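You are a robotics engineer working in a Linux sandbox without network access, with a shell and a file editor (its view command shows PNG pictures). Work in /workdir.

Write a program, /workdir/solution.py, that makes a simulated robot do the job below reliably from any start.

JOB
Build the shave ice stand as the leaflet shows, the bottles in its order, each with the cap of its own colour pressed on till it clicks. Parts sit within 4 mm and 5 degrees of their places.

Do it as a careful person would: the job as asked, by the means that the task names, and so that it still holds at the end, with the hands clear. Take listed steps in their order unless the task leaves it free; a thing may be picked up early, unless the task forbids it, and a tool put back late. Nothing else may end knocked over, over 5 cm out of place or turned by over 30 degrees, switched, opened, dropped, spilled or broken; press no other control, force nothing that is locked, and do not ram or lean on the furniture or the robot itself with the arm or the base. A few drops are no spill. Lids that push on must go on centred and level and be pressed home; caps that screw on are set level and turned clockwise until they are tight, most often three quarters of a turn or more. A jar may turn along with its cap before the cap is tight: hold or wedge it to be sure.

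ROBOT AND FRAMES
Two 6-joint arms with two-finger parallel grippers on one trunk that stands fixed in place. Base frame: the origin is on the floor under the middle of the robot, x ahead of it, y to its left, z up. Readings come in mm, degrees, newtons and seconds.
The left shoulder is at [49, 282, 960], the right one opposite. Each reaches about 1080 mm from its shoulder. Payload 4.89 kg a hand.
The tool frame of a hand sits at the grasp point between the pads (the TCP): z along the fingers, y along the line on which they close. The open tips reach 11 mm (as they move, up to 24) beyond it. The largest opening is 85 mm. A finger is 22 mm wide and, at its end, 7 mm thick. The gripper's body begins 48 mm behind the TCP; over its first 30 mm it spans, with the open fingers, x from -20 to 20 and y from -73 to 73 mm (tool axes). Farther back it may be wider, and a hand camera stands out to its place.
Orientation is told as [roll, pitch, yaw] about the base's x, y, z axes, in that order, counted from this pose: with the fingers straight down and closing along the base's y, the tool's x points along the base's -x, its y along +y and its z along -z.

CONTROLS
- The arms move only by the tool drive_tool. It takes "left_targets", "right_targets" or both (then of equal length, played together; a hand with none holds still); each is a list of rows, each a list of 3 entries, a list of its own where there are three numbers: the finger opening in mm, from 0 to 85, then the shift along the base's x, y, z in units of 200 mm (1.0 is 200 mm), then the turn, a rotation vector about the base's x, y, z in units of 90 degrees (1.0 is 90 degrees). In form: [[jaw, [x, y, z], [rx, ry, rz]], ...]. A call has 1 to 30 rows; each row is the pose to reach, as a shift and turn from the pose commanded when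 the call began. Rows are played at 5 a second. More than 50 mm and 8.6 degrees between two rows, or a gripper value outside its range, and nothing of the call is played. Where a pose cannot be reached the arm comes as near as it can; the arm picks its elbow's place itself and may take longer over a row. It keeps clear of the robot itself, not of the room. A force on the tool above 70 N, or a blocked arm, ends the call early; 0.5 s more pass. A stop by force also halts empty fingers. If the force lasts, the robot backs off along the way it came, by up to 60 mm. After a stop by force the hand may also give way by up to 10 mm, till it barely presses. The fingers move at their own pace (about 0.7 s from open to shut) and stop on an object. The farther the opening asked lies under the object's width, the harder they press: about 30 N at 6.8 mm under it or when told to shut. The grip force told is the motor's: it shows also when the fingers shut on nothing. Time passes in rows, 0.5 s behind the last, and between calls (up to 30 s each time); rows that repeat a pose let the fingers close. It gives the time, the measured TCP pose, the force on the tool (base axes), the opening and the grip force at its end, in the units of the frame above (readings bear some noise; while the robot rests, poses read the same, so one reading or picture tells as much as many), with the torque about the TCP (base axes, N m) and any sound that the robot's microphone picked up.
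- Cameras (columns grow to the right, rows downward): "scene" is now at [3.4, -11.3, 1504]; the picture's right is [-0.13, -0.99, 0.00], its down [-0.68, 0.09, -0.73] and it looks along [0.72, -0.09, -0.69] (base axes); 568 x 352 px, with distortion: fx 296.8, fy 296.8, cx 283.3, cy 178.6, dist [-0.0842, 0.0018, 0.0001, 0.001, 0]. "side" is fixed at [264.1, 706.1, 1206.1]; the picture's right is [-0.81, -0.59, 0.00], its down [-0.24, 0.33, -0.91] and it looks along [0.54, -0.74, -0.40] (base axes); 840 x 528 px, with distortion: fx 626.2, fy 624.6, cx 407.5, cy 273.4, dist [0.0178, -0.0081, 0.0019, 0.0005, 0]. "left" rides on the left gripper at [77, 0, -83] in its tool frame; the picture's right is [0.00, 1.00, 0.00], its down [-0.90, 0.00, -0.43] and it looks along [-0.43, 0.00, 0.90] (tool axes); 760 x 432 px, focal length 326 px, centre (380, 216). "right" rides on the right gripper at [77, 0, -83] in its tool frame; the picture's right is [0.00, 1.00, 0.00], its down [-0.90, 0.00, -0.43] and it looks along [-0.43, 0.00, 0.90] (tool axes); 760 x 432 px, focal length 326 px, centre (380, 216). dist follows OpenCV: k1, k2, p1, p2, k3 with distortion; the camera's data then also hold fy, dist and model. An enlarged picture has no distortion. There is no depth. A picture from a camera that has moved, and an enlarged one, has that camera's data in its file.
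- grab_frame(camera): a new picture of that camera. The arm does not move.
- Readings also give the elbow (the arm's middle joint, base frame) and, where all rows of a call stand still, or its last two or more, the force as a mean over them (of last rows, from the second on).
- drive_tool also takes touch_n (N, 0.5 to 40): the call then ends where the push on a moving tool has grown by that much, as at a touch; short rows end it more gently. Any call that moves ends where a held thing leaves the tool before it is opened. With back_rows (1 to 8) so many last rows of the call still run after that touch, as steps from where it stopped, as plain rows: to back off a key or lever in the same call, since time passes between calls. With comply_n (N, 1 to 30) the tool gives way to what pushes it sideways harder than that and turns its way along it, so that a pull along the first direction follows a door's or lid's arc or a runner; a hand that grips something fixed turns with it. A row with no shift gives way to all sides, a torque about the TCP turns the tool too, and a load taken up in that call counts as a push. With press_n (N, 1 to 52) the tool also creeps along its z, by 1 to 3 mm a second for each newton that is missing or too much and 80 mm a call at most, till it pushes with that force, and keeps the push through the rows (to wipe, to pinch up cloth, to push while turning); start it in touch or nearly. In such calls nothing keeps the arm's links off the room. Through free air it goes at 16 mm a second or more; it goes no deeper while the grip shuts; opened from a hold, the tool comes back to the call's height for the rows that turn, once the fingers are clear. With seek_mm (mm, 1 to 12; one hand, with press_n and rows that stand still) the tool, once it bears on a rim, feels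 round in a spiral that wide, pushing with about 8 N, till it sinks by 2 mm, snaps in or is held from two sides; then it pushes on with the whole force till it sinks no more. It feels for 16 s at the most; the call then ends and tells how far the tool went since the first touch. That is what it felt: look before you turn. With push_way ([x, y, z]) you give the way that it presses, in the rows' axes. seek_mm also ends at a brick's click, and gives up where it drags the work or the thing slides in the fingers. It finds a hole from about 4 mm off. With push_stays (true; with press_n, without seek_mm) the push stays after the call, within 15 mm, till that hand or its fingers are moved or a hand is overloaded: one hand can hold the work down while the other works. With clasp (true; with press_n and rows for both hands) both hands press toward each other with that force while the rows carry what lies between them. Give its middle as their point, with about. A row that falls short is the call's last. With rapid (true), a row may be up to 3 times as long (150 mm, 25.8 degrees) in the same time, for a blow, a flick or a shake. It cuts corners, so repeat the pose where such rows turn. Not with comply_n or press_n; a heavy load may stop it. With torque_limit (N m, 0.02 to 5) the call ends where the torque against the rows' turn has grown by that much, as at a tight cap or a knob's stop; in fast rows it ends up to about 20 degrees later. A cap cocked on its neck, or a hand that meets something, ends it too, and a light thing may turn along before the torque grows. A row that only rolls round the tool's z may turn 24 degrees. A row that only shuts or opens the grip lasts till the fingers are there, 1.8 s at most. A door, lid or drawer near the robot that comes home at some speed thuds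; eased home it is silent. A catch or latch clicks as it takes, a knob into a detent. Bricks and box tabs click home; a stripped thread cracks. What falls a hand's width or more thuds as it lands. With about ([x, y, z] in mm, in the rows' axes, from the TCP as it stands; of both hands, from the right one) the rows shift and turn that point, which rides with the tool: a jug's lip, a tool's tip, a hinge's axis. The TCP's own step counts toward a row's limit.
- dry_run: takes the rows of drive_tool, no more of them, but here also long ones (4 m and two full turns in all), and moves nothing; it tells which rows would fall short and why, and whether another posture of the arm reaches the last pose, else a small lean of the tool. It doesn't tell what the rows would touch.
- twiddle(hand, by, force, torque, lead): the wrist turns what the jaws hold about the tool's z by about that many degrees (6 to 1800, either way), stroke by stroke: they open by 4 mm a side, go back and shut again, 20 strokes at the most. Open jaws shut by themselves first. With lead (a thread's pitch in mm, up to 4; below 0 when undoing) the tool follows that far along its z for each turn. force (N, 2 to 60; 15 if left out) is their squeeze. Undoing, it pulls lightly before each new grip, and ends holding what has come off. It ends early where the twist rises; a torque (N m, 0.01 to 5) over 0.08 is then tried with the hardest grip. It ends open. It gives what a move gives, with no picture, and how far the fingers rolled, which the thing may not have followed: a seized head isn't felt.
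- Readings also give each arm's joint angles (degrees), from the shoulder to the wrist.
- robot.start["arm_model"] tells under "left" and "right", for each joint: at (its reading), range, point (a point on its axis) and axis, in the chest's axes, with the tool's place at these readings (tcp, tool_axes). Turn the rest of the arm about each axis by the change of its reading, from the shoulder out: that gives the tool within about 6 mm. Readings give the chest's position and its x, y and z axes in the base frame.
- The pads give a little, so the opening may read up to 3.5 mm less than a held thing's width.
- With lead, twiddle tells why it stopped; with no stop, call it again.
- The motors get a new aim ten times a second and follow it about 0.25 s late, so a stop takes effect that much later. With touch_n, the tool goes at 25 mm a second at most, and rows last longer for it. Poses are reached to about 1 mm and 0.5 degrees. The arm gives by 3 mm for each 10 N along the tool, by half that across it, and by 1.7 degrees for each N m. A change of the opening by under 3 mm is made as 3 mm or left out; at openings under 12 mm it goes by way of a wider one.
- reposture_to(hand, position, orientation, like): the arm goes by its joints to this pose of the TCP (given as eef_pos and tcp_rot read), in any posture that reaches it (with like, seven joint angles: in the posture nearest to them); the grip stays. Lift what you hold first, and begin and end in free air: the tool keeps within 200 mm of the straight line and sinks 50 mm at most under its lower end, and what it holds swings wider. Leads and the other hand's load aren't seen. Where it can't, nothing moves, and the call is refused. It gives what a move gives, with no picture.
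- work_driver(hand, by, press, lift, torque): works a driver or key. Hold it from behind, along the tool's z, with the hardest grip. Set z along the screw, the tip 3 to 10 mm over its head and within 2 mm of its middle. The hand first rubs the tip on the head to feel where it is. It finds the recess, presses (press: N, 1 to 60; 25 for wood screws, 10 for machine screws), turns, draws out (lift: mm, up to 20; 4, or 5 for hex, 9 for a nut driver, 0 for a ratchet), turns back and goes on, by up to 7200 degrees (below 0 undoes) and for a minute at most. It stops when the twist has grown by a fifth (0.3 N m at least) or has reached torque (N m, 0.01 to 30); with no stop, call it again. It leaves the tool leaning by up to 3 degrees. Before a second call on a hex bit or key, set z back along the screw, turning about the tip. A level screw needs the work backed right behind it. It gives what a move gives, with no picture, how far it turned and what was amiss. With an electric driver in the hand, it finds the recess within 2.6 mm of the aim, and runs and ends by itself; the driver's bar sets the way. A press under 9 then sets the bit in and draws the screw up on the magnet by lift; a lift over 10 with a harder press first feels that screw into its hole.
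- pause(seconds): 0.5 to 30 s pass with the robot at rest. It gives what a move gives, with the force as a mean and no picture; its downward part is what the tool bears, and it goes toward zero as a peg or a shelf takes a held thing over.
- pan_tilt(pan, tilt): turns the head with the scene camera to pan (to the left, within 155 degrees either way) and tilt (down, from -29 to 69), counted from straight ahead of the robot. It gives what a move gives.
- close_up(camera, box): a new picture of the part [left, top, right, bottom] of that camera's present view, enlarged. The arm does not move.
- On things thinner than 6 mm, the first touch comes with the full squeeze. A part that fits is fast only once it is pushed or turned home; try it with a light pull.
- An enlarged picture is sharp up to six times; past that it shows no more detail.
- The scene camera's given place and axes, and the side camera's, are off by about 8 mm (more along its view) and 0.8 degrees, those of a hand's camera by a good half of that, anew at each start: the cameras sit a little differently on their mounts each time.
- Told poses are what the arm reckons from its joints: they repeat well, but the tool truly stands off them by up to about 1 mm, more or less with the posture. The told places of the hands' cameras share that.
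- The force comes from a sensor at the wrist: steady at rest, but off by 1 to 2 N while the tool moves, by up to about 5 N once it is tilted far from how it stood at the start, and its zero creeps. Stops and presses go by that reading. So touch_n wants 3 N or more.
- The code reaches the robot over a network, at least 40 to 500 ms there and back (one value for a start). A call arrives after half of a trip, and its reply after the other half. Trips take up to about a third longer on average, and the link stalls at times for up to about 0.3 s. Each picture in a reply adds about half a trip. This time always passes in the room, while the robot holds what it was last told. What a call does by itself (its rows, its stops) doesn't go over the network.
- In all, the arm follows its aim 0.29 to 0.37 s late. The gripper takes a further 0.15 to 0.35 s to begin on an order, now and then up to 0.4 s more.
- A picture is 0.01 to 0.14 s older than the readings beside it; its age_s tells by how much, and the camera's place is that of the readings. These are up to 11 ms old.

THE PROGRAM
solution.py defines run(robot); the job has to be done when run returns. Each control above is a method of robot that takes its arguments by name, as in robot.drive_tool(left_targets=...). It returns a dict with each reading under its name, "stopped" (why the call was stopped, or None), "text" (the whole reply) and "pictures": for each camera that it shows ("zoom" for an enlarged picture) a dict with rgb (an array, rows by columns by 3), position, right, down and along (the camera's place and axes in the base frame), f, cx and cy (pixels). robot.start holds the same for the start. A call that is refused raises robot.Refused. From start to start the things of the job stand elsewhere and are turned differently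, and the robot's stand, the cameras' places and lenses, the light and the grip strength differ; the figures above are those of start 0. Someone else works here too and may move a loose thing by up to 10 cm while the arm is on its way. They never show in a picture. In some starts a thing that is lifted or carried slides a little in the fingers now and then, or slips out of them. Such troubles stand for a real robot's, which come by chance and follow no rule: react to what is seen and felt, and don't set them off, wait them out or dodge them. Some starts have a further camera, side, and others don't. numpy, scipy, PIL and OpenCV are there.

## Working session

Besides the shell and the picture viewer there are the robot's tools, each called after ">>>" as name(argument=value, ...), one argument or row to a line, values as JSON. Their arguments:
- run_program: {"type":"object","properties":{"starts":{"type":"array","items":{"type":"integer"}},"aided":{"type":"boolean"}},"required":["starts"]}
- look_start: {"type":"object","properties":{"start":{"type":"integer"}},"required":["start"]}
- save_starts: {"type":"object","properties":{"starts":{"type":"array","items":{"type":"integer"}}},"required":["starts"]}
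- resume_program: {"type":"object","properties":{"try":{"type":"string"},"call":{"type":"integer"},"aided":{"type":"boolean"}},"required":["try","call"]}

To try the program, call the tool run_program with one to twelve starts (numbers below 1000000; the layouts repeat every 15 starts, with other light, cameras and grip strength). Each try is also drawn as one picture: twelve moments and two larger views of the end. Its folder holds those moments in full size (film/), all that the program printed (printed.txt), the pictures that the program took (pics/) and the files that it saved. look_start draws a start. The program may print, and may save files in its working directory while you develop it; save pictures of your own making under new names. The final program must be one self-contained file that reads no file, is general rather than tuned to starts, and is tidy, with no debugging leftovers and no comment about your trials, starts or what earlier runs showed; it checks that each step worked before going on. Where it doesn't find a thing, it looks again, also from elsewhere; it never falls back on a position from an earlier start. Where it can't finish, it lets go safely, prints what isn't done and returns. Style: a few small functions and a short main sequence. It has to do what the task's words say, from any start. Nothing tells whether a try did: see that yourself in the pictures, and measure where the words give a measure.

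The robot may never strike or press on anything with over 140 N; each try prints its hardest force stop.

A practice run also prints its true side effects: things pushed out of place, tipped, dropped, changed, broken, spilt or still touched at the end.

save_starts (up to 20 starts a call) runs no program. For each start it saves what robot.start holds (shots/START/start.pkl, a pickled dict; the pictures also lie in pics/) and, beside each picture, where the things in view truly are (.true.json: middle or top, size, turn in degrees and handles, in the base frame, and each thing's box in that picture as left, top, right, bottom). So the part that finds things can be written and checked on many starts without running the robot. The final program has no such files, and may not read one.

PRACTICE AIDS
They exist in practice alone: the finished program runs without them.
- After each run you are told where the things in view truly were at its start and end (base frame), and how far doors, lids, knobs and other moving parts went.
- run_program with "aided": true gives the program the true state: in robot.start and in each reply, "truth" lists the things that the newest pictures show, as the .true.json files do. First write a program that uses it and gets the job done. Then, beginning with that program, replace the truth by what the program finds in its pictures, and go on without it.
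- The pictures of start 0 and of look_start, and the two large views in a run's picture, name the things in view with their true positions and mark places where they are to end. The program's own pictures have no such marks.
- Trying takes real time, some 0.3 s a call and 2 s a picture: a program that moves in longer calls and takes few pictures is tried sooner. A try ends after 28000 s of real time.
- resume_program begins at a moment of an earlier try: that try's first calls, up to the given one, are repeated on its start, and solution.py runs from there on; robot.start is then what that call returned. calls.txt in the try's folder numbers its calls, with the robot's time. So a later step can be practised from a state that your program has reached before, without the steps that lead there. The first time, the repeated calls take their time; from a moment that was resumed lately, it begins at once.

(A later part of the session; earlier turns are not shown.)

```bash
cd /workdir && cat src/e_plan.py
```

```text
# ---------------------------------------------------------------- grips

PLAY = 12.0     # the fingers open this much wider than the part
HOVER = 95.0    # they start and end their straight way this far from it
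LOOSE = 6.0     # from this cost on, a grip lets the part turn and is good only for bringing it nearer
ENTRY = {BLOCK: 7.5, BOTTLE_RAIL: 14.6, CUP_RAIL: 14.6, BOTTLE: 54, CAP: CAP_DEPTH, CUP: 29, SIGN: 10}


def standoff(kind, is_seat):
    """How high above its place a carried part stops to be looked at."""
    return 22 + is_seat * (ENTRY[kind] + 33 * (kind is SIGN))


def slanted_cap_pinch(angle):
    """A level pinch of a lying cap that is not square to it."""
    axis = CAP.rests[0][:3, :3].T @ turn(Z, angle)[:3, 0]
    spans = (CAP.corners - 9 * Z) @ axis
    return 9 * Z + axis * (spans.max() + spans.min()) / 2, axis, round(np.ptp(spans)), LOOSE + abs(angle) / 15, (8, 5, 2)


PINCHES = {  # a point between the pads, the closing axis, the width, the cost, how far the tips pass the point, any limit of slant
    BLOCK: [((0, 17, 32), X, 18, 0, (14, 7)), ((0, 35, 35), Y, 66, 1.5, (9, 4)), ((0, 17, 22), Z, 44.7, 3, (6, 2))],
    BOTTLE_RAIL: [((x, 0, 5), Y, 54, abs(x) / 30, (3, 0.5, -2)) for x in (-60, -30, 0, 30, 60)],
    CUP_RAIL: [((x, 0, 5), Y, 54, abs(x) / 30, (3, 0.5, -2)) for x in (-60, -30, 0, 30, 60)],
    BOTTLE: [((0, 0, 73), X, 38, 0, (11,)), ((0, 0, 105), X, 19, 0.8, (6,)), ((0, 0, 40), X, 38, 2, (11, 5))],
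    CAP: [((0, 0, 9), X, 26, 0, (7, 4)), ((0, 0, 34), X, 10, 4, (14, 8, 2), 40)]
    + [slanted_cap_pinch(angle) for angle in (-80, -60, -40, -20, 20, 40, 60, 80)],
    CUP: [((0, 0, 57), X, 57.5, 0, (18, 13, 8)), ((0, 0, 22), X, 39, 4, (6,))],
    SIGN: [((0, 0, z), axis, width, cost, (19, 14, 9, 4)) for z in (70, 105, 124) for axis, width, cost in ((X, 11.8, 0), (Y, 7.3, 2))]
    + [((0, 0, 40), X, 11.8, 3, (9, 4)), ((0, 0, 10), X, 60, 4, (6, 1)), ((0, 0, 10), Y, 25.6, 4, (6, 1)), ((0, 0, 168), Y, 7.4, 5, (4,))]}


@dataclass(eq=False)
class Grip:
    pose: np.ndarray    # the tool in the part's frame
    width: float
    cost: float

    @property
    def opening(self):
        return min(self.width + PLAY, 85)


@lru_cache(maxsize=None)
def grips(kind):
    """All ways to hold a kind of part in which the open hand is clear of it."""
    found = []
    for point, axis, width, cost, depths, *limit in PINCHES[kind]:
        down = unit(np.cross(axis, np.cross(axis, Z + X / 1000)))
        angles = range(0, 1 + min([180 if kind.spins > 2 and cost < LOOSE else 350] + limit), 10)
        for angle, side, depth, aside in itertools.product(angles, (1, -1), depths, (0, -4, 4) if kind is CAP else (0,)):
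            y, z = side * axis, turn(axis, angle)[:3, :3] @ down
            pose = frame(np.cross(y, z), y, z, point) @ shift((aside, 0, depth - fingertips(width)))
            grip = Grip(pose, width, cost + (depths[0] - depth) / 10 + abs(aside) / 5)
            balls = hand_balls(round(grip.opening))
            if np.all(kind.distance(moved(grip.pose, balls[:, :3])) > balls[:, 3] + 1):
                found.append(grip)
    return found


def spins(kind):
    return turn(Z, np.arange(kind.spins) * 360 / kind.spins)


def nearest_spin(kind, goal, pose):
    """The goal, turned about its upright as the part's symmetry allows, so that it is nearest to the pose."""
    relative, period = goal[:3, :3].T @ pose[:3, :3], 360 / kind.spins if kind.spins <= 2 else 0.01
    angle = np.degrees(np.arctan2(relative[1, 0] - relative[0, 1], relative[0, 0] + relative[1, 1]))
    return goal @ turn(Z, period * round(angle / period))


# ---------------------------------------------------------------- keeping clear

def gaps(centres, radii, obstacles, most=30.0):
    """The least gap of each set of balls to the table and the obstacles."""
    gap = np.minimum(centres[..., 2] - TABLE - radii + 1, most)
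    radii = np.broadcast_to(radii, gap.shape)
    for part in obstacles:
        box = moved(part.pose, part.kind.corners)
        near = centres[..., 2] - radii < box[:, 2].max() + most
        near[near] = (abs(centres[near] - (box.max(0) + box.min(0)) / 2) - radii[near, None] < np.ptp(box, axis=0) / 2 + most).all(1)
        gap[near] = np.minimum(gap[near], part.distance(centres[near]) - radii[near])
    return gap.min(-1)


def clearance(hand, joints, jaw, obstacles, held=None):
    """The least gap in each posture, with a margin that grows with the size of a link; below 0 if out of reach."""
    result, reached = np.full(len(joints), -3.0), np.isfinite(joints[:, 0])
    if reached.any():
        load = np.zeros((0, 4)) if held is None else level(moved(held.pose, held.kind.cloud), 0)
        centres, radii = robot_balls(hand, joints[reached], jaw, load)
        lens = moved(forward(hand, joints[reached])[0], np.array([[82, 0, -95]]))
        own = (norm(centres[:, :27] - lens, axis=-1) - radii[:27] - 25).min(1)
        result[reached] = np.where(own > 0, gaps(centres, radii * 1.12, obstacles), -3)
    return result


def line(start, end, count):
    offset, rotation = difference(start, end)
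    return np.array([stepped(start, offset * share, rotation * share) for share in np.linspace(0, 1, count + 1)[1:]])


def way_in(hand, tool, jaw, obstacles):
    """The offset from which the open hand comes straight to this pose, or None."""
    for way in unit(np.array([Z - tool[:3, 2], Z, -tool[:3, 2]])):
        if clearance(hand, inverse(hand, line(tool, shift(way * HOVER) @ tool, 10)), jaw, obstacles).min() > 1.5:
            return way * HOVER
    return None


def waypoints(hand, ends, low):
    """Postures by which a way between two others may lead. Low ones stay well behind the table's edge."""
    poses = forward(hand, np.linspace(*ends, 5))[0]
    drawn = lambda pose, rise, back: shift(Z * rise - unit(pose[:3, 3] - shoulder(hand)) * (1, 1, 0) * back) @ pose
    found = [drawn(pose, *step) for pose in poses[::4] for step in ((35, 0), (80, 0), (140, 0), (60, 70), (140, 90), (220, 120))]
    for pose, rise, back in itertools.product(poses, range(5, 190, 25), (0, 60, 130)) if low else ():
        if back == 0 or pose[0, 3] - back > 680:
            found.append(drawn(pose, poses[::4, 2, 3].min() + rise - pose[2, 3], back))
    high = [np.r_[posture[0], 15, 85, 115, 90, roll] for posture in ends for roll in ends[:, 5]]
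    return np.vstack([inverse(hand, np.array(found)), high])


def route(hand, start, end, jaw, obstacles, held, low=False, margin=20.0):
    """Postures between which the arm can swing clear of everything, from one tool pose to another."""
    ends = np.array([inverse(hand, pose, slack=6) for pose in (start, end)])
    if np.isnan(ends).any():
        return None
    nodes = np.vstack([ends, waypoints(hand, ends, low)])
    room = clearance(hand, nodes, jaw, obstacles, held)
    usable = (room > 0.6 * margin) | (np.arange(len(nodes)) < 2)
    nodes, room = nodes[usable], room[usable]
    heights = (forward(hand, nodes)[0][:, 2, 3] - TABLE) * low
    lengths = norm((nodes[:, None] - nodes) * [1.5, 1.5, 1, 0.5, 0.5, 0.2], axis=-1) + 4
    dearness = 1 + ((heights[:, None] + heights) / 300) ** 2
    checked = set()
    while True:
        before = dijkstra(lengths * dearness, indices=0, return_predecessors=True)[1]
        if before[1] < 0:
            return route(hand, start, end, jaw, obstacles, held, low, margin / 2) if margin > 6 else None
        path = [1]
        while path[0]:
            path.insert(0, before[path[0]])
        for a, b in zip(path, path[1:]):
            if (a, b) not in checked:
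                checked.add((a, b))
                shares = np.linspace(0, 1, int(lengths[a, b] / 1.5) + 4)
                needed = np.minimum(margin, np.minimum(room[a] + shares * 40, room[b] + (1 - shares) * 40) - 1)
                if np.any(clearance(hand, nodes[a] + np.outer(shares, nodes[b] - nodes[a]), jaw, obstacles, held) < needed):
                    lengths[a, b] = 0
                    break
        else:
            return nodes[path]


# ---------------------------------------------------------------- choosing a move

@dataclass(eq=False)
class Station:
    """A pose of a part, with the best tool pose and its cost for each hand and each grip."""
    pose: np.ndarray
    tools: np.ndarray
    costs: np.ndarray
    is_seat: bool = False


def effort(hand, tools, opening, rise, obstacles):
    """How awkward the tool poses are; infinite where the hand has no room or can't rise from there."""
    joints = inverse(hand, tools) + 0 * inverse(hand, shift(Z * rise) @ tools)
    sunk = shift(Z * (fingertips(opening - PLAY) - fingertips(opening)))
    gap = clearance(hand, inverse(hand, tools @ sunk) + 0 * joints, opening, obstacles)
    slant = (angle_between(tools[:, :3, 2], -Z) / 55) ** 2 + 3 * tools[:, 2, 1] ** 2
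    return np.where(gap > 1.8, slant + (18 / joints[:, 2]) ** 2 + (joints[:, 5] / 190) ** 4 + 2 / np.maximum(gap, 1), np.inf)


def station(kind, pose, obstacles, is_seat=False):
    choices = grips(kind)
    loose = np.array([grip.cost >= LOOSE for grip in choices])
    tools = pose @ spins(kind)[:, None] @ np.array([grip.pose for grip in choices])
    tools[:, loose] = nearest_spin(kind, pose, heading_of(pose) @ kind.rests[0]) @ np.array([grip.pose for grip in choices])[loose]
    allowed = (tools[..., 2, 2] < 0.05) & (~loose | (np.arange(kind.spins) == 0)[:, None] & (abs(pose[2, 2]) < 0.9))
    openings, costs = np.array([grip.opening for grip in choices]), np.full((2,) + allowed.shape, np.inf)
    for (h, hand), opening in itertools.product(enumerate(SIDE), set(openings)):
        some = allowed & (openings == opening)
        costs[h][some] = effort(hand, tools[some], opening, standoff(kind, is_seat) + 3, obstacles)
    return Station(pose, tools[costs.argmin(1), np.arange(len(choices))], costs.min(1), is_seat)


def heading_of(pose):
    """The turn about the vertical that gives a lying part its direction."""
    return turn(Z, np.degrees(np.arctan2(pose[0, 2], -pose[1, 2])))


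@dataclass(eq=False)
class Move:
    """One pick and place: the tool poses at both ends and the offsets from which the open hand comes to them."""
    hand: str
    grip: Grip
    pick: np.ndarray
    place: np.ndarray
    approach: np.ndarray
    retreat: np.ndarray
    is_seat: bool
    cost: float

    @property
    def goal(self):
        return self.place @ inv(self.grip.pose)


def best_move(kind, start, end, obstacles, hands=tuple(SIDE)):
    """The cheapest move between two stations for which all the ways are free, or None."""
    choices = grips(kind)
    costs = start.costs + end.costs + [grip.cost for grip in choices]
    for h, g in np.transpose(np.unravel_index(np.argsort(costs, axis=None)[:12], costs.shape)):
        hand, grip, pick, place = list(SIDE)[h], choices[g], start.tools[h, g], end.tools[h, g]
        if not np.isfinite(costs[h, g]) or hand not in hands:
            continue
        ways = [way_in(hand, tool, grip.opening, obstacles + [Part(kind, pose=at.pose)]) for tool, at in ((pick, start), (place, end))]
        lifted = [shift(Z * rise) @ tool for tool, rise in ((pick, 25), (place, standoff(kind, end.is_seat)))]
        if all(way is not None for way in ways) and route(hand, *lifted, grip.width, obstacles, Part(kind, pose=inv(grip.pose))) is not None:
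            return Move(hand, grip, pick, place, *ways, end.is_seat, costs[h, g])
    return None


def free_spots(kind, ground, obstacles, shun=None):
    """The roomiest place on either side of the known ground, within easy reach; none near the one to shun."""
    grid = np.array([(x, y, TABLE + 8) for x in range(500, 1000, 15) for y in range(-700, 700, 15)], float)
    grid = grid[[cv2.pointPolygonTest(ground, tuple(point[:2]), True) > 25 for point in grid]]
    room = np.min([part.distance(grid) for part in obstacles], axis=0)
    room -= norm(kind.corners[:, :2], axis=1).max()
    merit = np.minimum(room, 60) - abs(grid[:, 0] - 720) / 6 - 1000 * (room < 12)
    if shun is not None:
        merit -= np.maximum(300 - norm(grid - shun, axis=1), 0)
    picks = [np.argmax(merit - abs(grid[:, 1] - y) / 5) for y in (-350, 0, 300)]
    return [grid[k] * (1, 1, 0) + Z * TABLE for k in sorted(set(picks)) if room[k] >= 12]


def stopovers(kind, rests, ground, obstacles, shun=None):
    """Stations on the table where a part can be put down to be taken anew."""
    for spot, rest in itertools.product(free_spots(kind, ground, obstacles, shun), rests):
        for angle in range(0, 360 // (kind.spins if abs(rest[2, 2]) > 0.99 else 1), 30):
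            yield station(kind, shift(spot) @ turn(Z, angle) @ rest, obstacles)


def next_move(part, ground, obstacles, shun=None):
    """The move to the part's seat; where no grip suits both ends, to the best stopover. None if it is hemmed in.

    With a place to shun, the part is only taken away from there.
    """
    kind = part.kind
    here = station(kind, part.pose, obstacles)
    here.costs += part.distrust
    if not np.isfinite(here.costs).any():
        return None
    own = np.array([grip.cost for grip in grips(kind)])
    leg = lambda a, b: np.min(a.costs + b.costs + own) + norm(a.pose[:3, 3] - b.pose[:3, 3]) / 300
    onward = lambda stop: 5 / (1 + np.isfinite(stop.costs).mean())
    if shun is None:
        seat = station(kind, part.host.pose @ part.seat, obstacles, is_seat=True)
        if any(clash(part.at(seat.pose), other) for other in obstacles if not other.done):
            return None
        direct = best_move(kind, here, seat, obstacles)
        if direct or not np.isfinite(seat.costs).any():
            return direct
        onward = lambda stop, ease=onward: min(leg(stop, seat), 20 + ease(stop))
    as_it_lies = shift(3 * Z) @ kind.resting(shift(-part.pose[:3, 3]) @ part.pose)
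    for rests in (kind.rests[:2], kind.falls[:1], [as_it_lies]):
        for stop in sorted(stopovers(kind, rests, ground, obstacles, shun), key=lambda stop: leg(here, stop) + onward(stop))[:6]:
            move = best_move(kind, here, stop, obstacles)
            if move:
                return move
    return None


def distrust(part, move):
    """Makes the grip of a move that failed, and those like it, dearer for this part."""
    axes = np.array([grip.pose[:3, :3] for grip in grips(part.kind)])
    likeness = np.exp(-np.sum((axes - move.grip.pose[:3, :3]) ** 2, axis=(1, 2)) / 0.3)
    part.distrust = part.distrust + np.outer([1.5 if hand == move.hand else 0.75 for hand in SIDE], likeness)


def in_the_way(part, move, things):
    """Those of the things that lie where a move is to end, or that the open hand would meet at either end."""
    tools = np.vstack([line(shift(way) @ tool, tool, 8) for tool, way in ((move.pick, move.approach), (move.place, move.retreat))])
    postures = inverse(move.hand, tools[:16 if move.is_seat else 8])
    room = lambda obstacles: clearance(move.hand, postures, move.grip.opening, obstacles)
    return [thing for thing in things if np.any(room([thing]) < np.minimum(room([]), 4)) or clash(part.at(move.goal), thing)]
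```

```bash
cd /workdir && cat src/h_job.py src/y_dev.py
```

```text
# ---------------------------------------------------------------- picking and placing

NOZZLE_GAP, CAP_SHOULDER = 16.0, 16.9
MOST_MOVES = 90


def confirm(job, part, pictures):
    """Fits a loose part to a close picture, or finds it there anew. Returns whether it was where it was thought."""
    sure, pose = refined(job, part, pictures, ON_A_SURFACE)
    pose = nearest_spin(part.kind, pose, part.pose)
    note("confirm", round(sure, 2), np.r_[difference(part.pose, pose)].round(1))  #DEV
    if sure < SURE:
        rival = find(part, pictures, job.known(part))
        note("  rival", round(rival[0], 2))  #DEV
        if rival[0] > max(SURE, sure + 0.1):
            sure, pose = rival
    stayed = sure > DOUBTFUL and norm(np.r_[difference(part.pose, pose)] * [1, 1, 1, 0.6, 0.6, 0.6]) < 6
    part.pose = pose if sure > DOUBTFUL else None
    return stayed


def anything_gone(job, pictures, but):
    """Whether a part near the camera is plainly not where it was."""
    for part in job.known(but):
        if part.kind not in (LEAFLET, BLOCK) and norm(part.middle - pictures[0].eye) < 420:
            tints = skin_tints(part, pictures, job.known())
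            if len(tints) > 20 and tints.mean() < 0.08 and edge_share([part], pictures, job.known()) < 0.5:
                note("gone?", part, len(tints), tints.mean())  #DEV
                return True
    return False


def hover(job, part, move):
    """Brings the open hand near the part for a close look. Returns the tool pose that grips it, if the plan still holds."""
    arm, planned = job.arms[move.hand], part.pose
    arm.jaw = move.grip.opening
    travel(job, arm, shift(move.approach) @ move.pick)
    pictures = [arm.look()]
    stayed = confirm(job, part, pictures)
    job.shaken = part.pose is None or anything_gone(job, pictures, part)
    show(pictures[0], job.known())  #DEV
    return part.pose @ inv(planned) @ move.pick if stayed and not job.shaken else None


def pick_up(job, part, move, tool):
    arm, grip = job.arms[move.hand], move.grip
    arm.glide(shift(move.approach) @ tool, tool, step=8, touch_n=6)
    if norm(arm.pose[:3, 3] - tool[:3, 3]) > 3.5:
        arm.glide(shift(move.approach) @ arm.pose)
        raise Setback("the hand met something")
    arm.set_jaw(12 if grip.cost >= LOOSE else grip.width - 8)
    if arm.empty or arm.read("width") > grip.width + 4:
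        arm.let_go(grip.opening, move.approach)
        raise Setback("the grip missed")
    off_aim = np.r_[difference(np.eye(4), inv(arm.pose) @ tool)] * [1, 0, 1, 0, 1, 0]
    arm.held, part.pose = part.at(twist(off_aim) @ inv(grip.pose)), None
    rises = shift(np.outer([28, 45, 70], Z)) @ tool
    free = clearance(move.hand, inverse(move.hand, rises), grip.width, job.known(), arm.held) > 1.5
    arm.glide(rises[free.argmax()], step=10)


def measure_in_hand(job, arm, pictures):
    """Sees how the part now lies in the fingers; it may have slid down or turned between the pads."""
    tool, best = arm.pose, (0.25, arm.held.pose)
    was = arm.held.pose  #DEV
    snug, loose = doubt((3, 0.5, 0.3), (0.3, 4, 0.3), tool @ turn(Y, -38)), doubt((6, 0.5, 6), (0.3, 8, 0.3), tool)
    for k, (tilt, drop) in enumerate([(0, 0), *itertools.product((0, -12, 12, -25, 25), (0, 8, 16))]):
        carried = arm.held.at(shift(-drop * Z) @ tool @ turn(Y, tilt) @ arm.held.pose)
        fit({carried: loose if k else snug}, pictures, job.known(), (6, 4, 2, 1, 0.7))
        share = edge_share([carried], pictures, job.known()) - 0.07 * (k > 0)
        best = max(best, (share, inv(tool) @ carried.pose), key=lambda match: match[0])
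        if best[0] > 0.86:
            break
    arm.held.pose = nearest_spin(arm.held.kind, best[1], arm.held.pose)
    note("in hand", k, round(best[0], 2), np.r_[difference(was, arm.held.pose)].round(1))  #DEV
    show(pictures[0], job.known() + [arm.held.at(tool @ arm.held.pose)])  #DEV


def aim(job, part, move):
    """The tool pose that puts the held part where the move is to end, from one picture of both."""
    arm = job.arms[move.hand]
    if move.grip.cost >= LOOSE:
        return move.place
    pictures = [arm.look()]
    if not (part.kind is SIGN and move.is_seat):
        measure_in_hand(job, arm, pictures)
    carried = arm.held.at(arm.pose @ arm.held.pose)
    goal = nearest_spin(part.kind, move.goal, carried.pose)
    if move.is_seat:
        was = part.host.pose  #DEV
        share = track_stand(job, pictures, job.known() + [carried])
        note("host", round(share, 2), np.r_[difference(was, part.host.pose)].round(1))  #DEV
        if share < DOUBTFUL:
            raise Setback("the stand is not where it was")
        goal = seat_of(part, carried.pose)
    show(pictures[0], job.known() + [carried])  #DEV
    tool = goal @ inv(arm.held.pose)
    postures = inverse(arm.hand, line(arm.pose, tool, 6), slack=4)
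    if clearance(arm.hand, postures, move.grip.width + 2, job.known()).min() < -2:
        raise Setback("it has slid too far in the fingers")
    return tool


def lower(arm, tool, entry):
    """Lowers the held part till it touches. Returns how far short of the tool pose that was."""
    if arm.above(tool) > entry + 4:
        arm.glide(shift(Z * max(arm.above(tool), entry + 10)) @ tool, shift(Z * (entry + 5)) @ tool)
    if arm.above(tool) < 12 or not arm.glide(shift(Z * max(entry - 10, 0)) @ tool, step=2, touch_n=5):
        arm.glide(shift(-3 * Z) @ tool, step=3, touch_n=5)
    note("short by", (arm.pose[:3, 3] - tool[:3, 3]).round(1))  #DEV
    return arm.above(tool)


def insert(job, part, move):
    """Puts the held part into its seat. Where it catches on a rim, it feels for the way in."""
    arm, entry, enough = job.arms[move.hand], ENTRY[part.kind], 5 if part.kind is CAP else 2.5
    for _ in range(3):
        if part.kind is SIGN:    # lower down, the bottles hide its foot
            measure_in_hand(job, arm, [arm.look()])
            arm.glide(shift(Z * (entry + 20)) @ move.goal @ inv(arm.held.pose), step=10)
        tool = aim(job, part, move)
        tool = spoil(tool, part)  #DEV
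        if lower(arm, tool, entry) < enough:
            return
        if part.kind is not CUP:
            arm.press(12, seek_mm=4)
            note("felt", (arm.pose[:3, 3] - tool[:3, 3]).round(1))  #DEV
            if 2.5 < arm.above(tool) < entry - 4:
                arm.glide(shift(-Z * (arm.above(tool) + 3)) @ arm.pose, step=3, touch_n=8)
        if arm.clicked or arm.above(aim(job, part, move)) < enough:
            return
        arm.glide(shift(Z * (standoff(part.kind, True) - arm.above(tool))) @ arm.pose, step=8)
    raise Setback("it doesn't go in")


def check_seated(job, arm, part):
    """Whether a part that the hand has just left sits in its seat, with nothing amiss around it."""
    pictures = [arm.look()]
    track_stand(job, pictures, job.known())
    sure, pose = refined(job, part, pictures, UNSEATED_DOUBT)
    note("after", round(sure, 2), (moved(pose, part.kind.middle) - moved(seat_of(part, pose), part.kind.middle)).round(1), difference(seat_of(part, pose), pose)[1].round(1), "clicked" * arm.clicked)  #DEV
    show(pictures[0], job.known())  #DEV
    return sure > DOUBTFUL and sits(part, pose, within=4) and not anything_gone(job, pictures, part)


def put_down(job, part, move):
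    arm = job.arms[move.hand]
    travel(job, arm, shift(Z * standoff(part.kind, move.is_seat)) @ move.place)
    if move.is_seat:
        insert(job, part, move)
    else:
        lower(arm, aim(job, part, move), 0)
    pose = arm.pose @ arm.held.pose
    arm.let_go(move.grip.opening, move.retreat)
    if move.is_seat:
        part.pose, part.done = part.host.pose @ part.seat, arm.clicked or part.kind is not CAP
        job.shaken = not check_seated(job, arm, part)
    else:
        part.pose, pictures = nearest_spin(part.kind, move.goal, pose), [arm.look()]
        confirm(job, part, pictures)
        job.shaken = part.pose is None
        show(pictures[0], job.known())  #DEV


def press_home(job, cap, move):
    """Presses a cap that sits on its bottle, with the fingers on either side of its nozzle, till it clicks."""
    arm = job.arms[move.hand]
    ends = moved(move.place, np.array([(x, 0, fingertips(NOZZLE_GAP)) for x in (-11, 11)]))
    contact = ends[0] + (ends[1] - ends[0]) * np.clip(0.5 + (ends[0, 2] - ends[1, 2]), 0, 1)
    tool = shift(moved(cap.host.pose @ cap.seat, Z * CAP_SHOULDER) - contact) @ move.place
    arm.jaw = NOZZLE_GAP
    travel(job, arm, shift(35 * Z) @ tool)
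    lower(arm, tool, 0)
    for force in (30, 52):
        if not arm.clicked:
            arm.press(force)
    cap.presses += 1
    cap.done = arm.clicked or cap.presses > 2
    arm.let_go(move.grip.opening, move.retreat)
    if not arm.clicked:
        raise Setback("no click was heard")
    job.shaken = not check_seated(job, arm, cap)


def free_hand(job, part, move):
    """After a setback, puts what the hand still holds back where it came from, and draws the hand back."""
    arm = job.arms[move.hand]
    with suppress(Setback):
        if arm.held:
            arm.glide(shift(20 * Z) @ arm.pose, step=10)
            travel(job, arm, shift(30 * Z) @ move.pick)
    with suppress(Setback):
        if arm.held:
            arm.glide(shift(Z * (TABLE - arm.pose[2, 3])) @ arm.pose, step=2, touch_n=4)
    with suppress(Setback):
        if arm.jaw < move.grip.opening:
            left, arm.held = part.at(arm.pose @ (arm.held.pose if arm.held else inv(move.grip.pose))), None
            arm.let_go(move.grip.opening, way_out(arm, move.grip.opening, job.known(part) + [left]))


# ---------------------------------------------------------------- the job

def choose(job, parts):
    """The nearest of the parts that can be moved on, with its move; else a thing that is in the way of one."""
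    parts = sorted((part for part in parts if part.pose is not None), key=lambda part: 0 if sits(part, part.pose) else part.middle[0])
    for part in parts:
        move = next_move(part, job.ground, job.known(part))
        if move:
            return part, move
    for part in parts:
        others = [other for other in job.loose() if other is not part]
        wanted = next_move(part, job.ground, [thing for thing in job.known(part) if thing not in others])
        for other in in_the_way(part, wanted, others) if wanted else ():
            move = next_move(other, job.ground, job.known(other), shun=part.middle)
            if move:
                return other, move
    return None, None


def carry_out(job, part, move):
    note("==", part, move.hand, move.grip.width, round(move.grip.cost, 1), "seat" if move.is_seat else "stop", angle_between(move.pick[:3, 2], -Z).round(), angle_between(move.place[:3, 2], -Z).round())  #DEV
    job.arms[move.hand].clicked = False
    try:
        if part.kind is CAP and sits(part, part.pose, within=5):
            press_home(job, part, move)
        elif (tool := hover(job, part, move)) is not None:
            pick_up(job, part, move, tool)
            put_down(job, part, move)
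        else:
            distrust(part, move)
            note("!! moved")  #DEV
    except Setback as setback:
        print(f"{part}: {setback}")
        note("!!", setback)  #DEV
        job.shaken = True
        distrust(part, move)
        free_hand(job, part, move)


def build(job):
    """Works through the leaflet's steps, and ends once a look at the whole table shows nothing left to do."""
    just_looked, idle = True, 0
    for _ in range(MOST_MOVES):
        snapshot(job)  #DEV
        waiting = next((parts for step in job.steps if (parts := [part for part in step if not part.done])), [])
        part, move = (None, None) if job.shaken else choose(job, waiting)
        if move:
            carry_out(job, part, move)
            just_looked, idle = False, 0
        elif just_looked and (not waiting or idle > 1):
            return
        else:
            with suppress(Setback):
                review(job)
            job.shaken, just_looked, idle = False, True, idle + 1


def run(robot):
    job = Job(robot)
    for _ in range(3):
        if resume(job): break  #DEV
        with suppress(Setback):
            survey(job)
            break
    if job.ground is not None:
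        build(job)
    with suppress(Setback):
        park(job)
    missing = [str(part) for part in job.parts if not part.done]
    print("Not done: " + ", ".join(missing) if missing else "The stand is built.")


import pickle, time, os
LOG = open("notes.txt", "w", buffering=1)
COUNT = [0]
T0 = time.time()
RESUME = None
SPOIL = {}
EDIT = None
np.set_printoptions(precision=1, suppress=True, linewidth=200)


def note(*words):
    print(*words, file=LOG)


def trace(arm, options):
    COUNT[0] += 1
    r = arm.reading
    tail = [l for l in r["text"].split("\n") if not l.startswith(("left", "right", "chest", "head", "clock", "stopped in row"))]
    stop = (r["stopped"] or "").replace("the force on the tool changed by as much as was asked", "TOUCH").split("; the commanded")[0]
    note(f"   {COUNT[0]} t={r['clock']:.0f}/{time.time() - T0:.0f} {arm.hand[0]} {arm.pose[:3, 3]} F{np.array(arm.read('contact_force'))} w{arm.read('width')}/{arm.jaw:.0f} g{arm.read('grasp_force'):.0f}", list(options.values()) or "", stop, " | ".join(tail))


def keep(data, arm):
    COUNT[0] += 1
    data["number"] = COUNT[0]
    LAST[id(data["rgb"])] = COUNT[0]
    pickle.dump(dict(pic={k: v for k, v in data.items() if k != "rgb"}, hand=arm.hand, tool=arm.pose, width=arm.read("width"), mount=arm.camera.pose, gains=arm.camera.gains,
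                     truth=arm.truth, held=arm.held and (arm.held.kind.name, arm.held.colour, arm.held.pose)), open(f"look{COUNT[0]:03d}.pkl", "wb"))


LAST = {}


def show(picture, parts):
    pickle.dump(([(p.kind.name, p.colour, p.pose, p.done) for p in parts], picture.camera.pose, picture.camera.gains), open(f"world{picture.number:03d}.pkl", "wb"))
    note("   pic", picture.number)


def snapshot(job):
    index = lambda thing: None if thing is None else job.things.index(thing)
    pickle.dump(dict(things=[(t.pose, index(t.host), t.seat, t.done) for t in job.things], ground=job.ground, shaken=job.shaken, count=COUNT[0],
                     arms={h: (a.jaw, a.camera.pose, a.camera.gains) for h, a in job.arms.items()}), open(f"state{COUNT[0]:03d}.pkl", "wb"))


def resume(job):
    if not RESUME:
        return False
    state = pickle.loads(bytes.fromhex(RESUME))
    for t, (t.pose, host, t.seat, t.done) in zip(job.things, state["things"]):
        t.host = None if host is None else job.things[host]
    job.ground, job.shaken, COUNT[0] = state["ground"], state["shaken"], state["count"]
    for h, a in job.arms.items():
        a.jaw, a.camera.pose, a.camera.gains = state["arms"][h]
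    if EDIT:
        EDIT(job)
    return True


def spoil(tool, part):
    offsets = SPOIL.get(part.kind.name)
    if offsets:
        note("spoiled by", offsets[0])
        return shift([*offsets.pop(0), 0]) @ tool
    return tool


CHAOS = {}
DICE = np.random.default_rng()
Arm.truth = None
plain_play = Arm.play


def chaotic_play(self, poses, **options):
    if self.held and not options and len(poses) > 9 and DICE.random() < CHAOS.get(self.held.kind.name, 0):
        CHAOS[self.held.kind.name] /= 3
        k = DICE.integers(2, max(0.6 * len(poses), 3))
        plain_play(self, poses[:k])
        note("CHAOS drop", self.held, (self.pose @ self.held.pose)[:3, 3].round())
        self.held, jaw, self.jaw = None, self.jaw, min(self.read("width") + 8, 85)
        plain_play(self, poses[k:k + 2])
        self.jaw = jaw
        raise Setback("chaos")
    return plain_play(self, poses, **options)


Arm.play = chaotic_play
plain_lower = lower


def lower(arm, tool, entry):
    if arm.held and DICE.random() < CHAOS.get("low", 0):
        arm.glide(shift(Z * (entry + DICE.uniform(3, 20))) @ tool)
        note("CHAOS drop low", arm.held, (arm.pose @ arm.held.pose)[:3, 3].round())
        arm.held, jaw = None, arm.jaw
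        arm.set_jaw(min(arm.read("width") + 8, 85))
        arm.jaw = jaw
        raise Setback("chaos")
    return plain_lower(arm, tool, entry)
```

```bash
cd /workdir && cat src/c_arm.py src/f_robot.py src/g_world.py
```

```text
# ---------------------------------------------------------------- the arms as models

UPPER_ARM, FOREARM, WRIST_SIDE, WRIST_STEP, TOOL_LENGTH = 425.0, 392.0, 134.0, 100.0, 242.0
JOINT_LOW = np.array([-110, -80, 7, -40, 25, -172])
JOINT_HIGH = np.array([110, 108, 150, 250, 155, 172])
FINGERS_DOWN = np.diag([-1.0, 1.0, -1.0, 1.0])
CAMERA_ON_TOOL = frame(Y, [-0.9028, 0, -0.43], [-0.43, 0, 0.9028], [76.5, 0, -84])


def shoulder(hand):
    return np.array([60.0, 420.0 * SIDE[hand], 960.0])


def arm_plane(heading):
    ahead = np.cos(heading) * X + np.sin(heading) * Y
    return ahead, np.cross(Z, ahead)


def forward(hand, joints):
    """Tool poses for joint angles, and the corner points of the links from the shoulder to the wrist."""
    side, q = SIDE[hand], np.moveaxis(np.radians(joints), -1, 0)[..., None]
    ahead, across = arm_plane(-side * q[0])
    lean = lambda a: ahead * np.sin(a) + Z * np.cos(a)
    pitch, swing, roll = q[1] + q[2] - q[3], side * (q[4] - np.pi / 2), -side * q[5]
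    step = lean(pitch + np.pi / 2)
    z = across * np.sin(swing) - lean(pitch) * np.cos(swing)
    x = -step * np.cos(roll) - np.cross(z, step) * np.sin(roll)
    elbow = shoulder(hand) + UPPER_ARM * lean(q[1])
    wrist = elbow + FOREARM * lean(q[1] + q[2])
    inward = -side * across
    centre = wrist + WRIST_SIDE * inward + WRIST_STEP * step
    poses = shift(centre + TOOL_LENGTH * z)
    poses[..., :3, :3] = np.stack([x, np.cross(z, x), z], -1)
    links = [shoulder(hand) + 138 * inward, elbow + 138 * inward, elbow, wrist, wrist - 30 * inward,
             wrist + WRIST_SIDE * inward, centre - (WRIST_STEP + 35) * step, centre, centre - 30 * z, centre + 90 * z]
    return poses, np.stack(links, -2)


def inverse(hand, poses, slack=0):
    """Joint angles for tool poses, elbow up; NaN where the pose is out of the working range."""
    side, x, z = SIDE[hand], poses[..., :3, 0], poses[..., :3, 2]
    dot = lambda a, b: np.sum(a * b, axis=-1)
    centre = poses[..., :3, 3] - TOOL_LENGTH * z - shoulder(hand)
    with np.errstate(invalid="ignore"):
        heading = np.arctan2(centre[..., 1], centre[..., 0]) + np.arcsin(side * WRIST_SIDE / norm(centre[..., :2], axis=-1))
        ahead, across = arm_plane(heading[..., None])
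        pitch = np.arctan2(-dot(z, ahead), -z[..., 2])
        out, up = dot(centre, ahead) - WRIST_STEP * np.cos(pitch), centre[..., 2] + WRIST_STEP * np.sin(pitch)
        bend = np.arccos((out ** 2 + up ** 2 - UPPER_ARM ** 2 - FOREARM ** 2) / (2 * UPPER_ARM * FOREARM))
        lift = np.arctan2(out, up) - np.arctan2(FOREARM * np.sin(bend), UPPER_ARM + FOREARM * np.cos(bend))
        back = Z * np.sin(pitch[..., None]) - ahead * np.cos(pitch[..., None])
        roll = np.arctan2(dot(x, np.cross(z, back)), dot(x, back))
        joints = np.degrees(np.stack([-side * heading, lift, bend, lift + bend - pitch,
                                      np.pi / 2 + side * np.arcsin(dot(z, across)), -side * roll], -1))
    return np.where(((joints >= JOINT_LOW - slack) & (joints <= JOINT_HIGH + slack)).all(-1, keepdims=True), joints, np.nan)


def fingertips(jaw):
    """How far the finger ends reach beyond the TCP at this opening."""
    return 0.95 * np.sqrt(57.15 ** 2 - (jaw / 2 - 5) ** 2) - 30


def chain(start, end, radius, count):
    return np.c_[np.linspace(start, end, count), np.full(count, radius)]


@lru_cache(maxsize=None)
def hand_balls(jaw):
    """Balls (x, y, z, radius) in the tool frame that fill the gripper and its camera."""
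    pad, tip = jaw / 2, fingertips(jaw)
    swing = 0.6 - np.arcsin((pad - 5) / 57.15)
    knuckle = (30.6 + 31.7 * np.cos(swing), -83 + 31.7 * np.sin(swing))
    quarter = np.vstack([
        chain((10.5, pad + 0.5, tip - 0.5), (10.5, pad + 6.5, tip - 0.5), 0.5, 2),
        chain((7.5, pad + 3.5, tip - 3.5), (7.5, pad + 3.5, tip - 35), 3.5, 7),
        chain((2.5, pad + 3.5, tip - 3.5), (2.5, pad + 3.5, tip - 10), 3.5, 2),
        chain((5, pad + 9.5, tip - 9), (5, pad + 9.5, tip - 34), 4.5, 5),
        chain((7, pad + 8, tip - 45), (7, pad + 25, tip - 51), 8.5, 3),
        chain((12.5, pad + 8, tip - 45), (12.5, 13, -77), 8, 6),
        chain((10, pad + 25, tip - 51), (10, *knuckle), 9.5, 4),
        chain((10, 24, -106), (26, 12, -106), 15, 2)])
    body = [chain((0, -12, -68), (0, 12, -68), 20, 3), chain((0, -26, -88), (0, 26, -88), 22, 3),
            chain((0, 0, -130), (0, 0, -150), 42, 2), chain((82, 0, -95), (82, 0, -95), 25, 1),
            chain((45, 0, -122), (65, 0, -110), 12, 2), chain((-44, 0, -92), (-44, 0, -114), 22, 2)]
    return np.vstack([quarter * [sx, sy, 1, 1] for sx in (-1, 1) for sy in (-1, 1)] + body)


LINKS = [(0, 1, 64, 7), (1, 2, 70, 3), (2, 3, 52, 12), (4, 5, 50, 5), (6, 7, 50, 4), (8, 9, 49, 4)]


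def robot_balls(hand, joints, jaw, load=np.zeros((0, 4))):
    """Centres (poses x balls x 3) and radii of the balls that fill an arm, its hand and its load."""
    poses, links = forward(hand, joints)
    carried = np.vstack([hand_balls(round(jaw)), load])
    centres = [np.linspace(links[..., a, :], links[..., b, :], count, axis=-2) for a, b, _, count in LINKS]
    radii = [np.full(count, radius) for _, _, radius, count in LINKS]
    return np.concatenate(centres + [moved(poses, carried[:, :3])], -2), np.concatenate(radii + [carried[:, 3]])


@lru_cache(maxsize=None)
def finger_shape(jaw):
    """The fingers and their links as the hand's camera sees them, in the tool frame."""
    pad, tip = jaw / 2, fingertips(jaw) + 1
    finger = np.array([(pad, tip), (pad + 8, tip), (pad + 15, tip - 6), (pad + 15, tip - 40), (pad, tip - 40)])
    link = np.array([(pad, tip - 36), (pad + 16, tip - 34), (pad + 36, tip - 44), (pad + 36, -70), (2, -70)])
    return Shape([Prism([ring * (side, 1)], -half, half, (1, 2, 0)) for ring, half in ((finger, 12), (link, 21)) for side in (-1, 1)])


# ---------------------------------------------------------------- driving an arm

def tool_pose(hand, place, heading=0, tilt=0, spin=0):
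    """A pose given for the left hand, mirrored if it is for the right."""
    side = SIDE[hand]
    return shift(np.multiply(place, (1, side, 1))) @ turn(Z, side * heading) @ turn(Y, -tilt) @ turn(Z, side * spin) @ FINGERS_DOWN


class Arm:
    def __init__(self, robot, hand):
        self.robot, self.hand, self.reading = robot, hand, robot.start
        self.jaw, self.camera, self.clicked = 85.0, Camera(), False
        self.held = None    # the part in the hand, with its pose in the tool frame

    def read(self, name):
        return self.reading[f"{self.hand}_{name}"]

    @property
    def pose(self):
        rotation = Rotation.from_euler("xyz", self.read("tcp_rot"), degrees=True)
        return shift(self.read("eef_pos")) @ turn(rotation.as_rotvec(degrees=True)) @ FINGERS_DOWN

    @property
    def empty(self):
        return self.read("width") < self.jaw + 1 and self.read("grasp_force") < 3

    def above(self, tool):
        return self.pose[2, 3] - tool[2, 3]

    def look(self):
        data = self.robot.grab_frame(camera=self.hand)["pictures"][self.hand]
        keep(data, self)  #DEV
        return Picture(data, self.camera, self.pose, self.read("width"))

    def play(self, poses, **options):
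        """Drives through the poses. Returns whether a touch that was asked for ended the move."""
        start = self.pose
        for rows in np.array_split(poses, len(poses) // 29 + 1):
            targets = [[float(self.jaw), (offset / 200).tolist(), (rotation / 90).tolist()]
                       for offset, rotation in (difference(start, pose) for pose in rows)]
            try:
                self.reading, start = self.robot.drive_tool(**{f"{self.hand}_targets": targets}, **options), rows[-1]
            except self.robot.Refused as refusal:
                raise Setback(f"a move was refused: {refusal}")
            trace(self, options)  #DEV
            self.clicked |= bool(re.search(r"heard:.*(snap|click)", self.reading["text"]))
            stopped = self.reading["stopped"] or ""
            if "left the tool" in stopped:
                self.reading = self.robot.pause(seconds=0.5)
                trace(self, options)  #DEV
            if self.held and self.empty:
                self.held = None
                raise Setback("it slipped out of the fingers")
            if stopped:
                if not options or re.search("blocked|left the tool", stopped):
                    raise Setback(stopped)
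                return True
        return False

    def glide(self, *targets, step=25.0, **options):
        """Goes straight to each target in turn."""
        poses = [self.pose]
        for target in targets:
            offset, rotation = difference(poses[-1], target)
            poses += list(line(poses[-1], target, int(max(norm(offset) / step, norm(rotation) / 5)) + 1))
        return self.play(poses[1:] + poses[-1:], **options)

    def swing(self, postures):
        """Follows a route of postures, starting and ending gently."""
        joints = np.vstack([np.linspace(a, b, 80) for a, b in zip(postures, postures[1:])])
        poses = forward(self.hand, joints)[0]
        turns = Rotation.from_matrix(poses[1:, :3, :3] @ poses[:-1, :3, :3].transpose(0, 2, 1)).magnitude()
        effort = np.r_[0, np.cumsum(np.maximum(norm(np.diff(poses[:, :3, 3], axis=0), axis=1) / 40, np.degrees(turns) / 7.5))]
        count = int(effort[-1] * (1.2 if self.held else 1)) + 4
        speeds = np.minimum(np.minimum(np.arange(1, count + 1), np.arange(count, 0, -1)), 3)
        marks = np.r_[np.cumsum(speeds) / speeds.sum(), 1] * effort[-1]
        self.play(forward(self.hand, np.transpose([np.interp(marks, effort, column) for column in joints.T]))[0])

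    def set_jaw(self, opening):
        self.jaw = float(np.clip(opening, 0, 85))
        self.play([self.pose])

    def press(self, force, **options):
        self.play([self.pose] * 14, press_n=force, push_way=[0, 0, -1], **options)

    def let_go(self, opening, retreat):
        self.held = None
        self.set_jaw(opening)
        self.glide(shift(retreat * 0.1) @ self.pose, shift(retreat) @ self.pose, step=15)


# ---------------------------------------------------------------- knowing what is where

PARKED = (400, 560, 1100)
LOOKOUTS = [((620, 330, 1110), 0, 10), ((760, 420, 1060), 0, 0, -70), ((840, 330, 1040), 0, 8),
            ((760, 60, 1040), -25, 20), ((760, -20, 1020), -25, 5, 95)]
MORE_LOOKOUTS = [((600, 100, 1000), -20, 25), ((780, 560, 1040), 10, 10, 60), ((930, 420, 1020), 0, 25, 120),
                 ((940, 130, 1040), -20, 25, -110), ((860, 40, 1060), -25, 15, 150)]
STAND_DOUBT = doubt((1.5, 1.5, 0.15), (0.02, 0.02, 0.08))
PUSHED_DOUBT = doubt((10, 10, 0.15), (0.02, 0.02, 2))
SEATED_DOUBT = doubt((0.15, 0.15, 0.05), (0.05, 0.05, 0.05))
UNSEATED_DOUBT = doubt((0.6, 0.6, 2), (1.5, 1.5, 1.5))
DOUBTFUL = 0.35


class Job:
    def __init__(self, robot):
        self.arms = {hand: Arm(robot, hand) for hand in SIDE}
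        self.base, self.leaflet, self.sign = Part(BASE, "teal"), Part(LEAFLET, "printed"), Part(SIGN, "brown")
        self.bottle_rail, self.cup_rail = Part(BOTTLE_RAIL, "tan"), Part(CUP_RAIL, "brown")
        self.bottles, self.caps = ([Part(kind, colour) for colour in FLAVOURS] for kind in (BOTTLE, CAP))
        self.cups, self.blocks = [Part(CUP, "pink") for _ in range(3)], [Part(BLOCK, "white") for _ in range(2)]
        self.things = [self.base, self.bottle_rail, self.cup_rail, self.leaflet, self.sign,
                       *self.bottles, *self.cups, *self.blocks, *self.caps]
        self.steps = [self.blocks, [self.cup_rail], [self.bottle_rail], self.bottles, self.caps, self.cups, [self.sign]]
        self.parts = [part for step in self.steps for part in step]
        self.ground = None    # the outline of the table as far as things have been seen on it
        self.shaken = False    # whether things may have moved unseen

    def known(self, but=None):
        return [thing for thing in self.things if thing.pose is not None and thing is not but]

    def seated(self):
        return [part for part in self.parts if part.done]

    def loose(self):
        return [part for part in self.parts if part.pose is not None and not part.done]


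def way_out(arm, opening, obstacles):
    """The short straight way on which a hand in a tight place, or at the end of its reach, has most room."""
    tool = arm.pose
    home = unit((shoulder(arm.hand) - tool[:3, 3]) * (1, 1, 0))
    ways = 70 * unit(np.array([Z - tool[:3, 2], Z, -tool[:3, 2], Z + home / 2, Z / 2 + home]))
    room = lambda way: clearance(arm.hand, inverse(arm.hand, line(tool, shift(way) @ tool, 10)), opening, obstacles, arm.held)
    return max(ways, key=lambda way: np.minimum(room(way), 5).sum())


def swing_to(job, arm, target):
    opening = max(arm.jaw, arm.read("width"))
    plan = lambda start: route(arm.hand, start, target, opening, job.known(), arm.held, low=bool(arm.held))
    postures = plan(arm.pose)
    if postures is None:
        clear = shift(way_out(arm, opening, job.known())) @ arm.pose
        postures = plan(clear)
        note("way out", clear[:3, 3] - arm.pose[:3, 3], postures is not None)  #DEV
        if postures is None or arm.glide(clear, step=8, touch_n=10):
            raise Setback("no free way")
    arm.swing(postures)
    if norm(arm.pose[:3, 3] - target[:3, 3]) > 8:
        raise Setback("the arm fell short")


def park(job, but=None):
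    for arm in job.arms.values():
        rest = tool_pose(arm.hand, PARKED)
        if arm is not but and norm(arm.pose[:3, 3] - rest[:3, 3]) > 20:
            swing_to(job, arm, rest)


def travel(job, arm, target):
    """Takes the hand, and what it holds, to a pose by a free way. The other arm gets out of the way first."""
    park(job, but=arm)
    swing_to(job, arm, target)


def tour(job, lookouts):
    pictures = []
    for arm in sorted(job.arms.values(), key=lambda arm: -arm.pose[0, 3]):
        for k, lookout in enumerate(lookouts):
            travel(job, arm, tool_pose(arm.hand, *lookout))
            if k == 0:
                arm.set_jaw(85)
            pictures.append(arm.look())
    return pictures


def calibrate(job, pictures):
    """Finds the base and the rails, and from them how the cameras sit on the hands."""
    for reaches in ((16, 12, 8, 5, 3), (4, 2.5, 1.5, 1, 1)):
        marks = [mark.at(find(mark, pictures, [])[1]) for mark in (job.base, job.bottle_rail, job.cup_rail)]
        marks = [mark for mark in marks if mark.pose is not None]
        fit({**dict.fromkeys(marks, ON_A_SURFACE), **{arm.camera: ON_A_MOUNT for arm in job.arms.values()}}, pictures, marks, reaches)
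    note("cameras", [np.r_[difference(np.eye(4), arm.camera.pose)] for arm in job.arms.values()])  #DEV


def seat_of(part, near):
    return nearest_spin(part.kind, part.host.pose @ part.seat, near)


def sits(part, pose, within=3.2):
    """Whether this pose is the part's seat."""
    if part.host is None or part.host.pose is None:
        return False
    seat = seat_of(part, pose)
    return norm(moved(pose, part.kind.middle) - moved(seat, part.kind.middle)) < within and norm(difference(seat, pose)[1]) < 1.3 * within


def settle(job):
    """Puts the stand level on the table again and each seated part within the play of its seat."""
    ahead = unit(job.base.pose[:3, 0] * (1, 1, 0))
    job.base.pose = frame(ahead, np.cross(Z, ahead), Z, [*job.base.pose[:2, 3], TABLE])
    for part in job.seated():
        seat = part.host.pose @ part.seat
        offset = (part.middle - moved(seat, part.kind.middle)) * (1, 1, 0)
        part.pose = shift(unit(offset) * min(norm(offset), 0.3 if part.kind is CAP else 1.2)) @ seat


def track_stand(job, pictures, scenery):
    """Fits the base and all that sits in it to the pictures, more widely if it was pushed. Returns how well it fits."""
    stand, best = [job.base] + job.seated(), (-1, None)
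    for freedom, reaches in ((STAND_DOUBT, (5, 3, 1.5, 1)), (PUSHED_DOUBT, (16, 12, 8, 5, 3, 1.5, 1))):
        fit({job.base: freedom, **dict.fromkeys(job.seated(), SEATED_DOUBT)}, pictures, scenery, reaches)
        settle(job)
        share = edge_share(stand, pictures, scenery)
        if share > best[0] + 0.1:
            if freedom is PUSHED_DOUBT: note("pushed", round(best[0], 2), round(share, 2))  #DEV
            best = share, [part.pose for part in stand]
        if share > 0.75:
            break
    for part, pose in zip(stand, best[1]):
        part.pose = pose
    return best[0]


def refined(job, part, pictures, freedom):
    """The belief in a part's pose, and that pose, once it is fitted to the pictures."""
    probe = part.at(part.pose)
    fit({probe: freedom}, pictures, job.known(part), (5, 3, 1.5, 1))
    return belief(probe, pictures, job.known(part)), probe.pose


def relocate(job, thing, pose):
    """Gives a thing a new pose. What sits in the base goes along with it."""
    for part in job.seated() if thing is job.base else ():
        part.pose = pose @ inv(thing.pose) @ part.pose
    if thing.kind in (BOTTLE_RAIL, CUP_RAIL) and pose[2, 2] < 0:    # a rail has no wrong side
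        pose = pose @ shift(Z * RAIL_THICKNESS) @ turn(X, 180)
    thing.pose = pose
    thing.done = sits(thing, pose) and (thing.done or thing.kind is not CAP)
    if thing.done:
        thing.pose = nearest_spin(thing.kind, pose, thing.host.pose @ thing.seat)


def update(job, pictures):
    """Checks each thing against the pictures and searches them for those that are not where they were."""
    if job.base.pose is not None:
        track_stand(job, pictures, job.known())
    suspects = [thing for thing in job.things if thing.pose is None]
    for thing in job.known(job.leaflet):
        if not (thing.kind is BLOCK and job.cup_rail.done):
            in_seat = sits(thing, thing.pose, within=8)
            sure, pose = refined(job, thing, pictures, UNSEATED_DOUBT if in_seat else ON_A_SURFACE)
            note("  check", thing, round(sure, 2), (moved(pose, thing.kind.middle) - thing.middle).round(1), difference(nearest_spin(thing.kind, thing.pose, pose), pose)[1].round(1), thing.done)  #DEV
            if sure > (DOUBTFUL if in_seat else SURE):
                relocate(job, thing, pose)
            else:
                suspects.append(thing)
                thing.pose = thing.pose if thing.done or thing is job.base else None
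    for thing in sorted(suspects, key=job.things.index):
        scenery = [] if thing is job.base else job.known(thing)
        seats = [part.host.pose @ part.seat for part in job.parts if part.kind is thing.kind and part.host in job.known()]
        sure, pose = max(find(thing, pictures, scenery, thorough=True), best_fit(thing, seats, pictures, scenery, UNSEATED_DOUBT, 15),
                         key=lambda match: match[0])
        if sure > SURE:
            relocate(job, thing, pose)
        note("  search", thing, round(sure, 2), None if pose is None else (moved(pose, thing.kind.middle).round(), pose[:3, 2].round(1)), thing.done)  #DEV
    if job.base.pose is not None:
        settle(job)
    for picture in pictures: show(picture, job.known())  #DEV


def review(job, pictures=None):
    """Looks the whole table over, and from further places if a thing is missing. Returns the pictures."""
    pictures = pictures or tour(job, LOOKOUTS)
    update(job, pictures)
    if len(job.known()) < len(job.things):
        pictures += tour(job, MORE_LOOKOUTS)
        update(job, pictures)
    return pictures


def read_order(job, pictures):
    """The bottles' colours from left to right, as the leaflet's view from above shows them."""
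    dots = moved(job.leaflet.pose, LEAFLET_DOTS[:, None] + level(oval(3, 3, count=8), 0)[:, (0, 2, 1)])
    votes = np.array([[tints_at(dot, colour, pictures, job.known()).sum() for colour in FLAVOURS] for dot in dots])
    note("votes", votes.round().astype(int).tolist())  #DEV
    places, order = linear_sum_assignment(-votes)
    if np.sum(votes[places, order] > 4) < 4:
        raise Setback("the leaflet can't be read")
    return order


def assign_seats(job, order):
    seats = [(job.cup_rail, job.base, (0, SOCKET_Y - PEG_Y, PLATE_TOP + LOW_STEP)),
             (job.bottle_rail, job.base, (0, SOCKET_Y + PEG_Y, PLATE_TOP + HIGH_STEP)), (job.sign, job.base, (0, SIGN_Y, PLATE_TOP))]
    seats += [(block, job.base, (x, SOCKET_Y, PLATE_TOP)) for block, x in zip(job.blocks, (-SOCKET_X, SOCKET_X))]
    seats += [(job.bottles[k], job.bottle_rail, ((place - 2) * BOTTLE_PITCH, 0, -HIGH_STEP)) for place, k in enumerate(order)]
    seats += [(cap, bottle, Z * (NECK_TOP - CAP_DEPTH)) for cap, bottle in zip(job.caps, job.bottles)]
    seats += [(cup, job.cup_rail, ((place - 1) * CUP_PITCH, 0, -LOW_STEP)) for place, cup in enumerate(job.cups)]
    for part, host, offset in seats:
        part.host, part.seat = host, shift(offset)


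def survey(job):
    """Finds all things, reads the leaflet and gives each part its seat."""
    pictures = tour(job, LOOKOUTS)
    calibrate(job, pictures)
    pictures = review(job, pictures)
    if job.base.pose is None or job.leaflet.pose is None:
        raise Setback("the base or the leaflet was not found")
    assign_seats(job, read_order(job, pictures))
    job.ground = cv2.convexHull(np.float32([thing.middle[:2] for thing in job.known()]))
```

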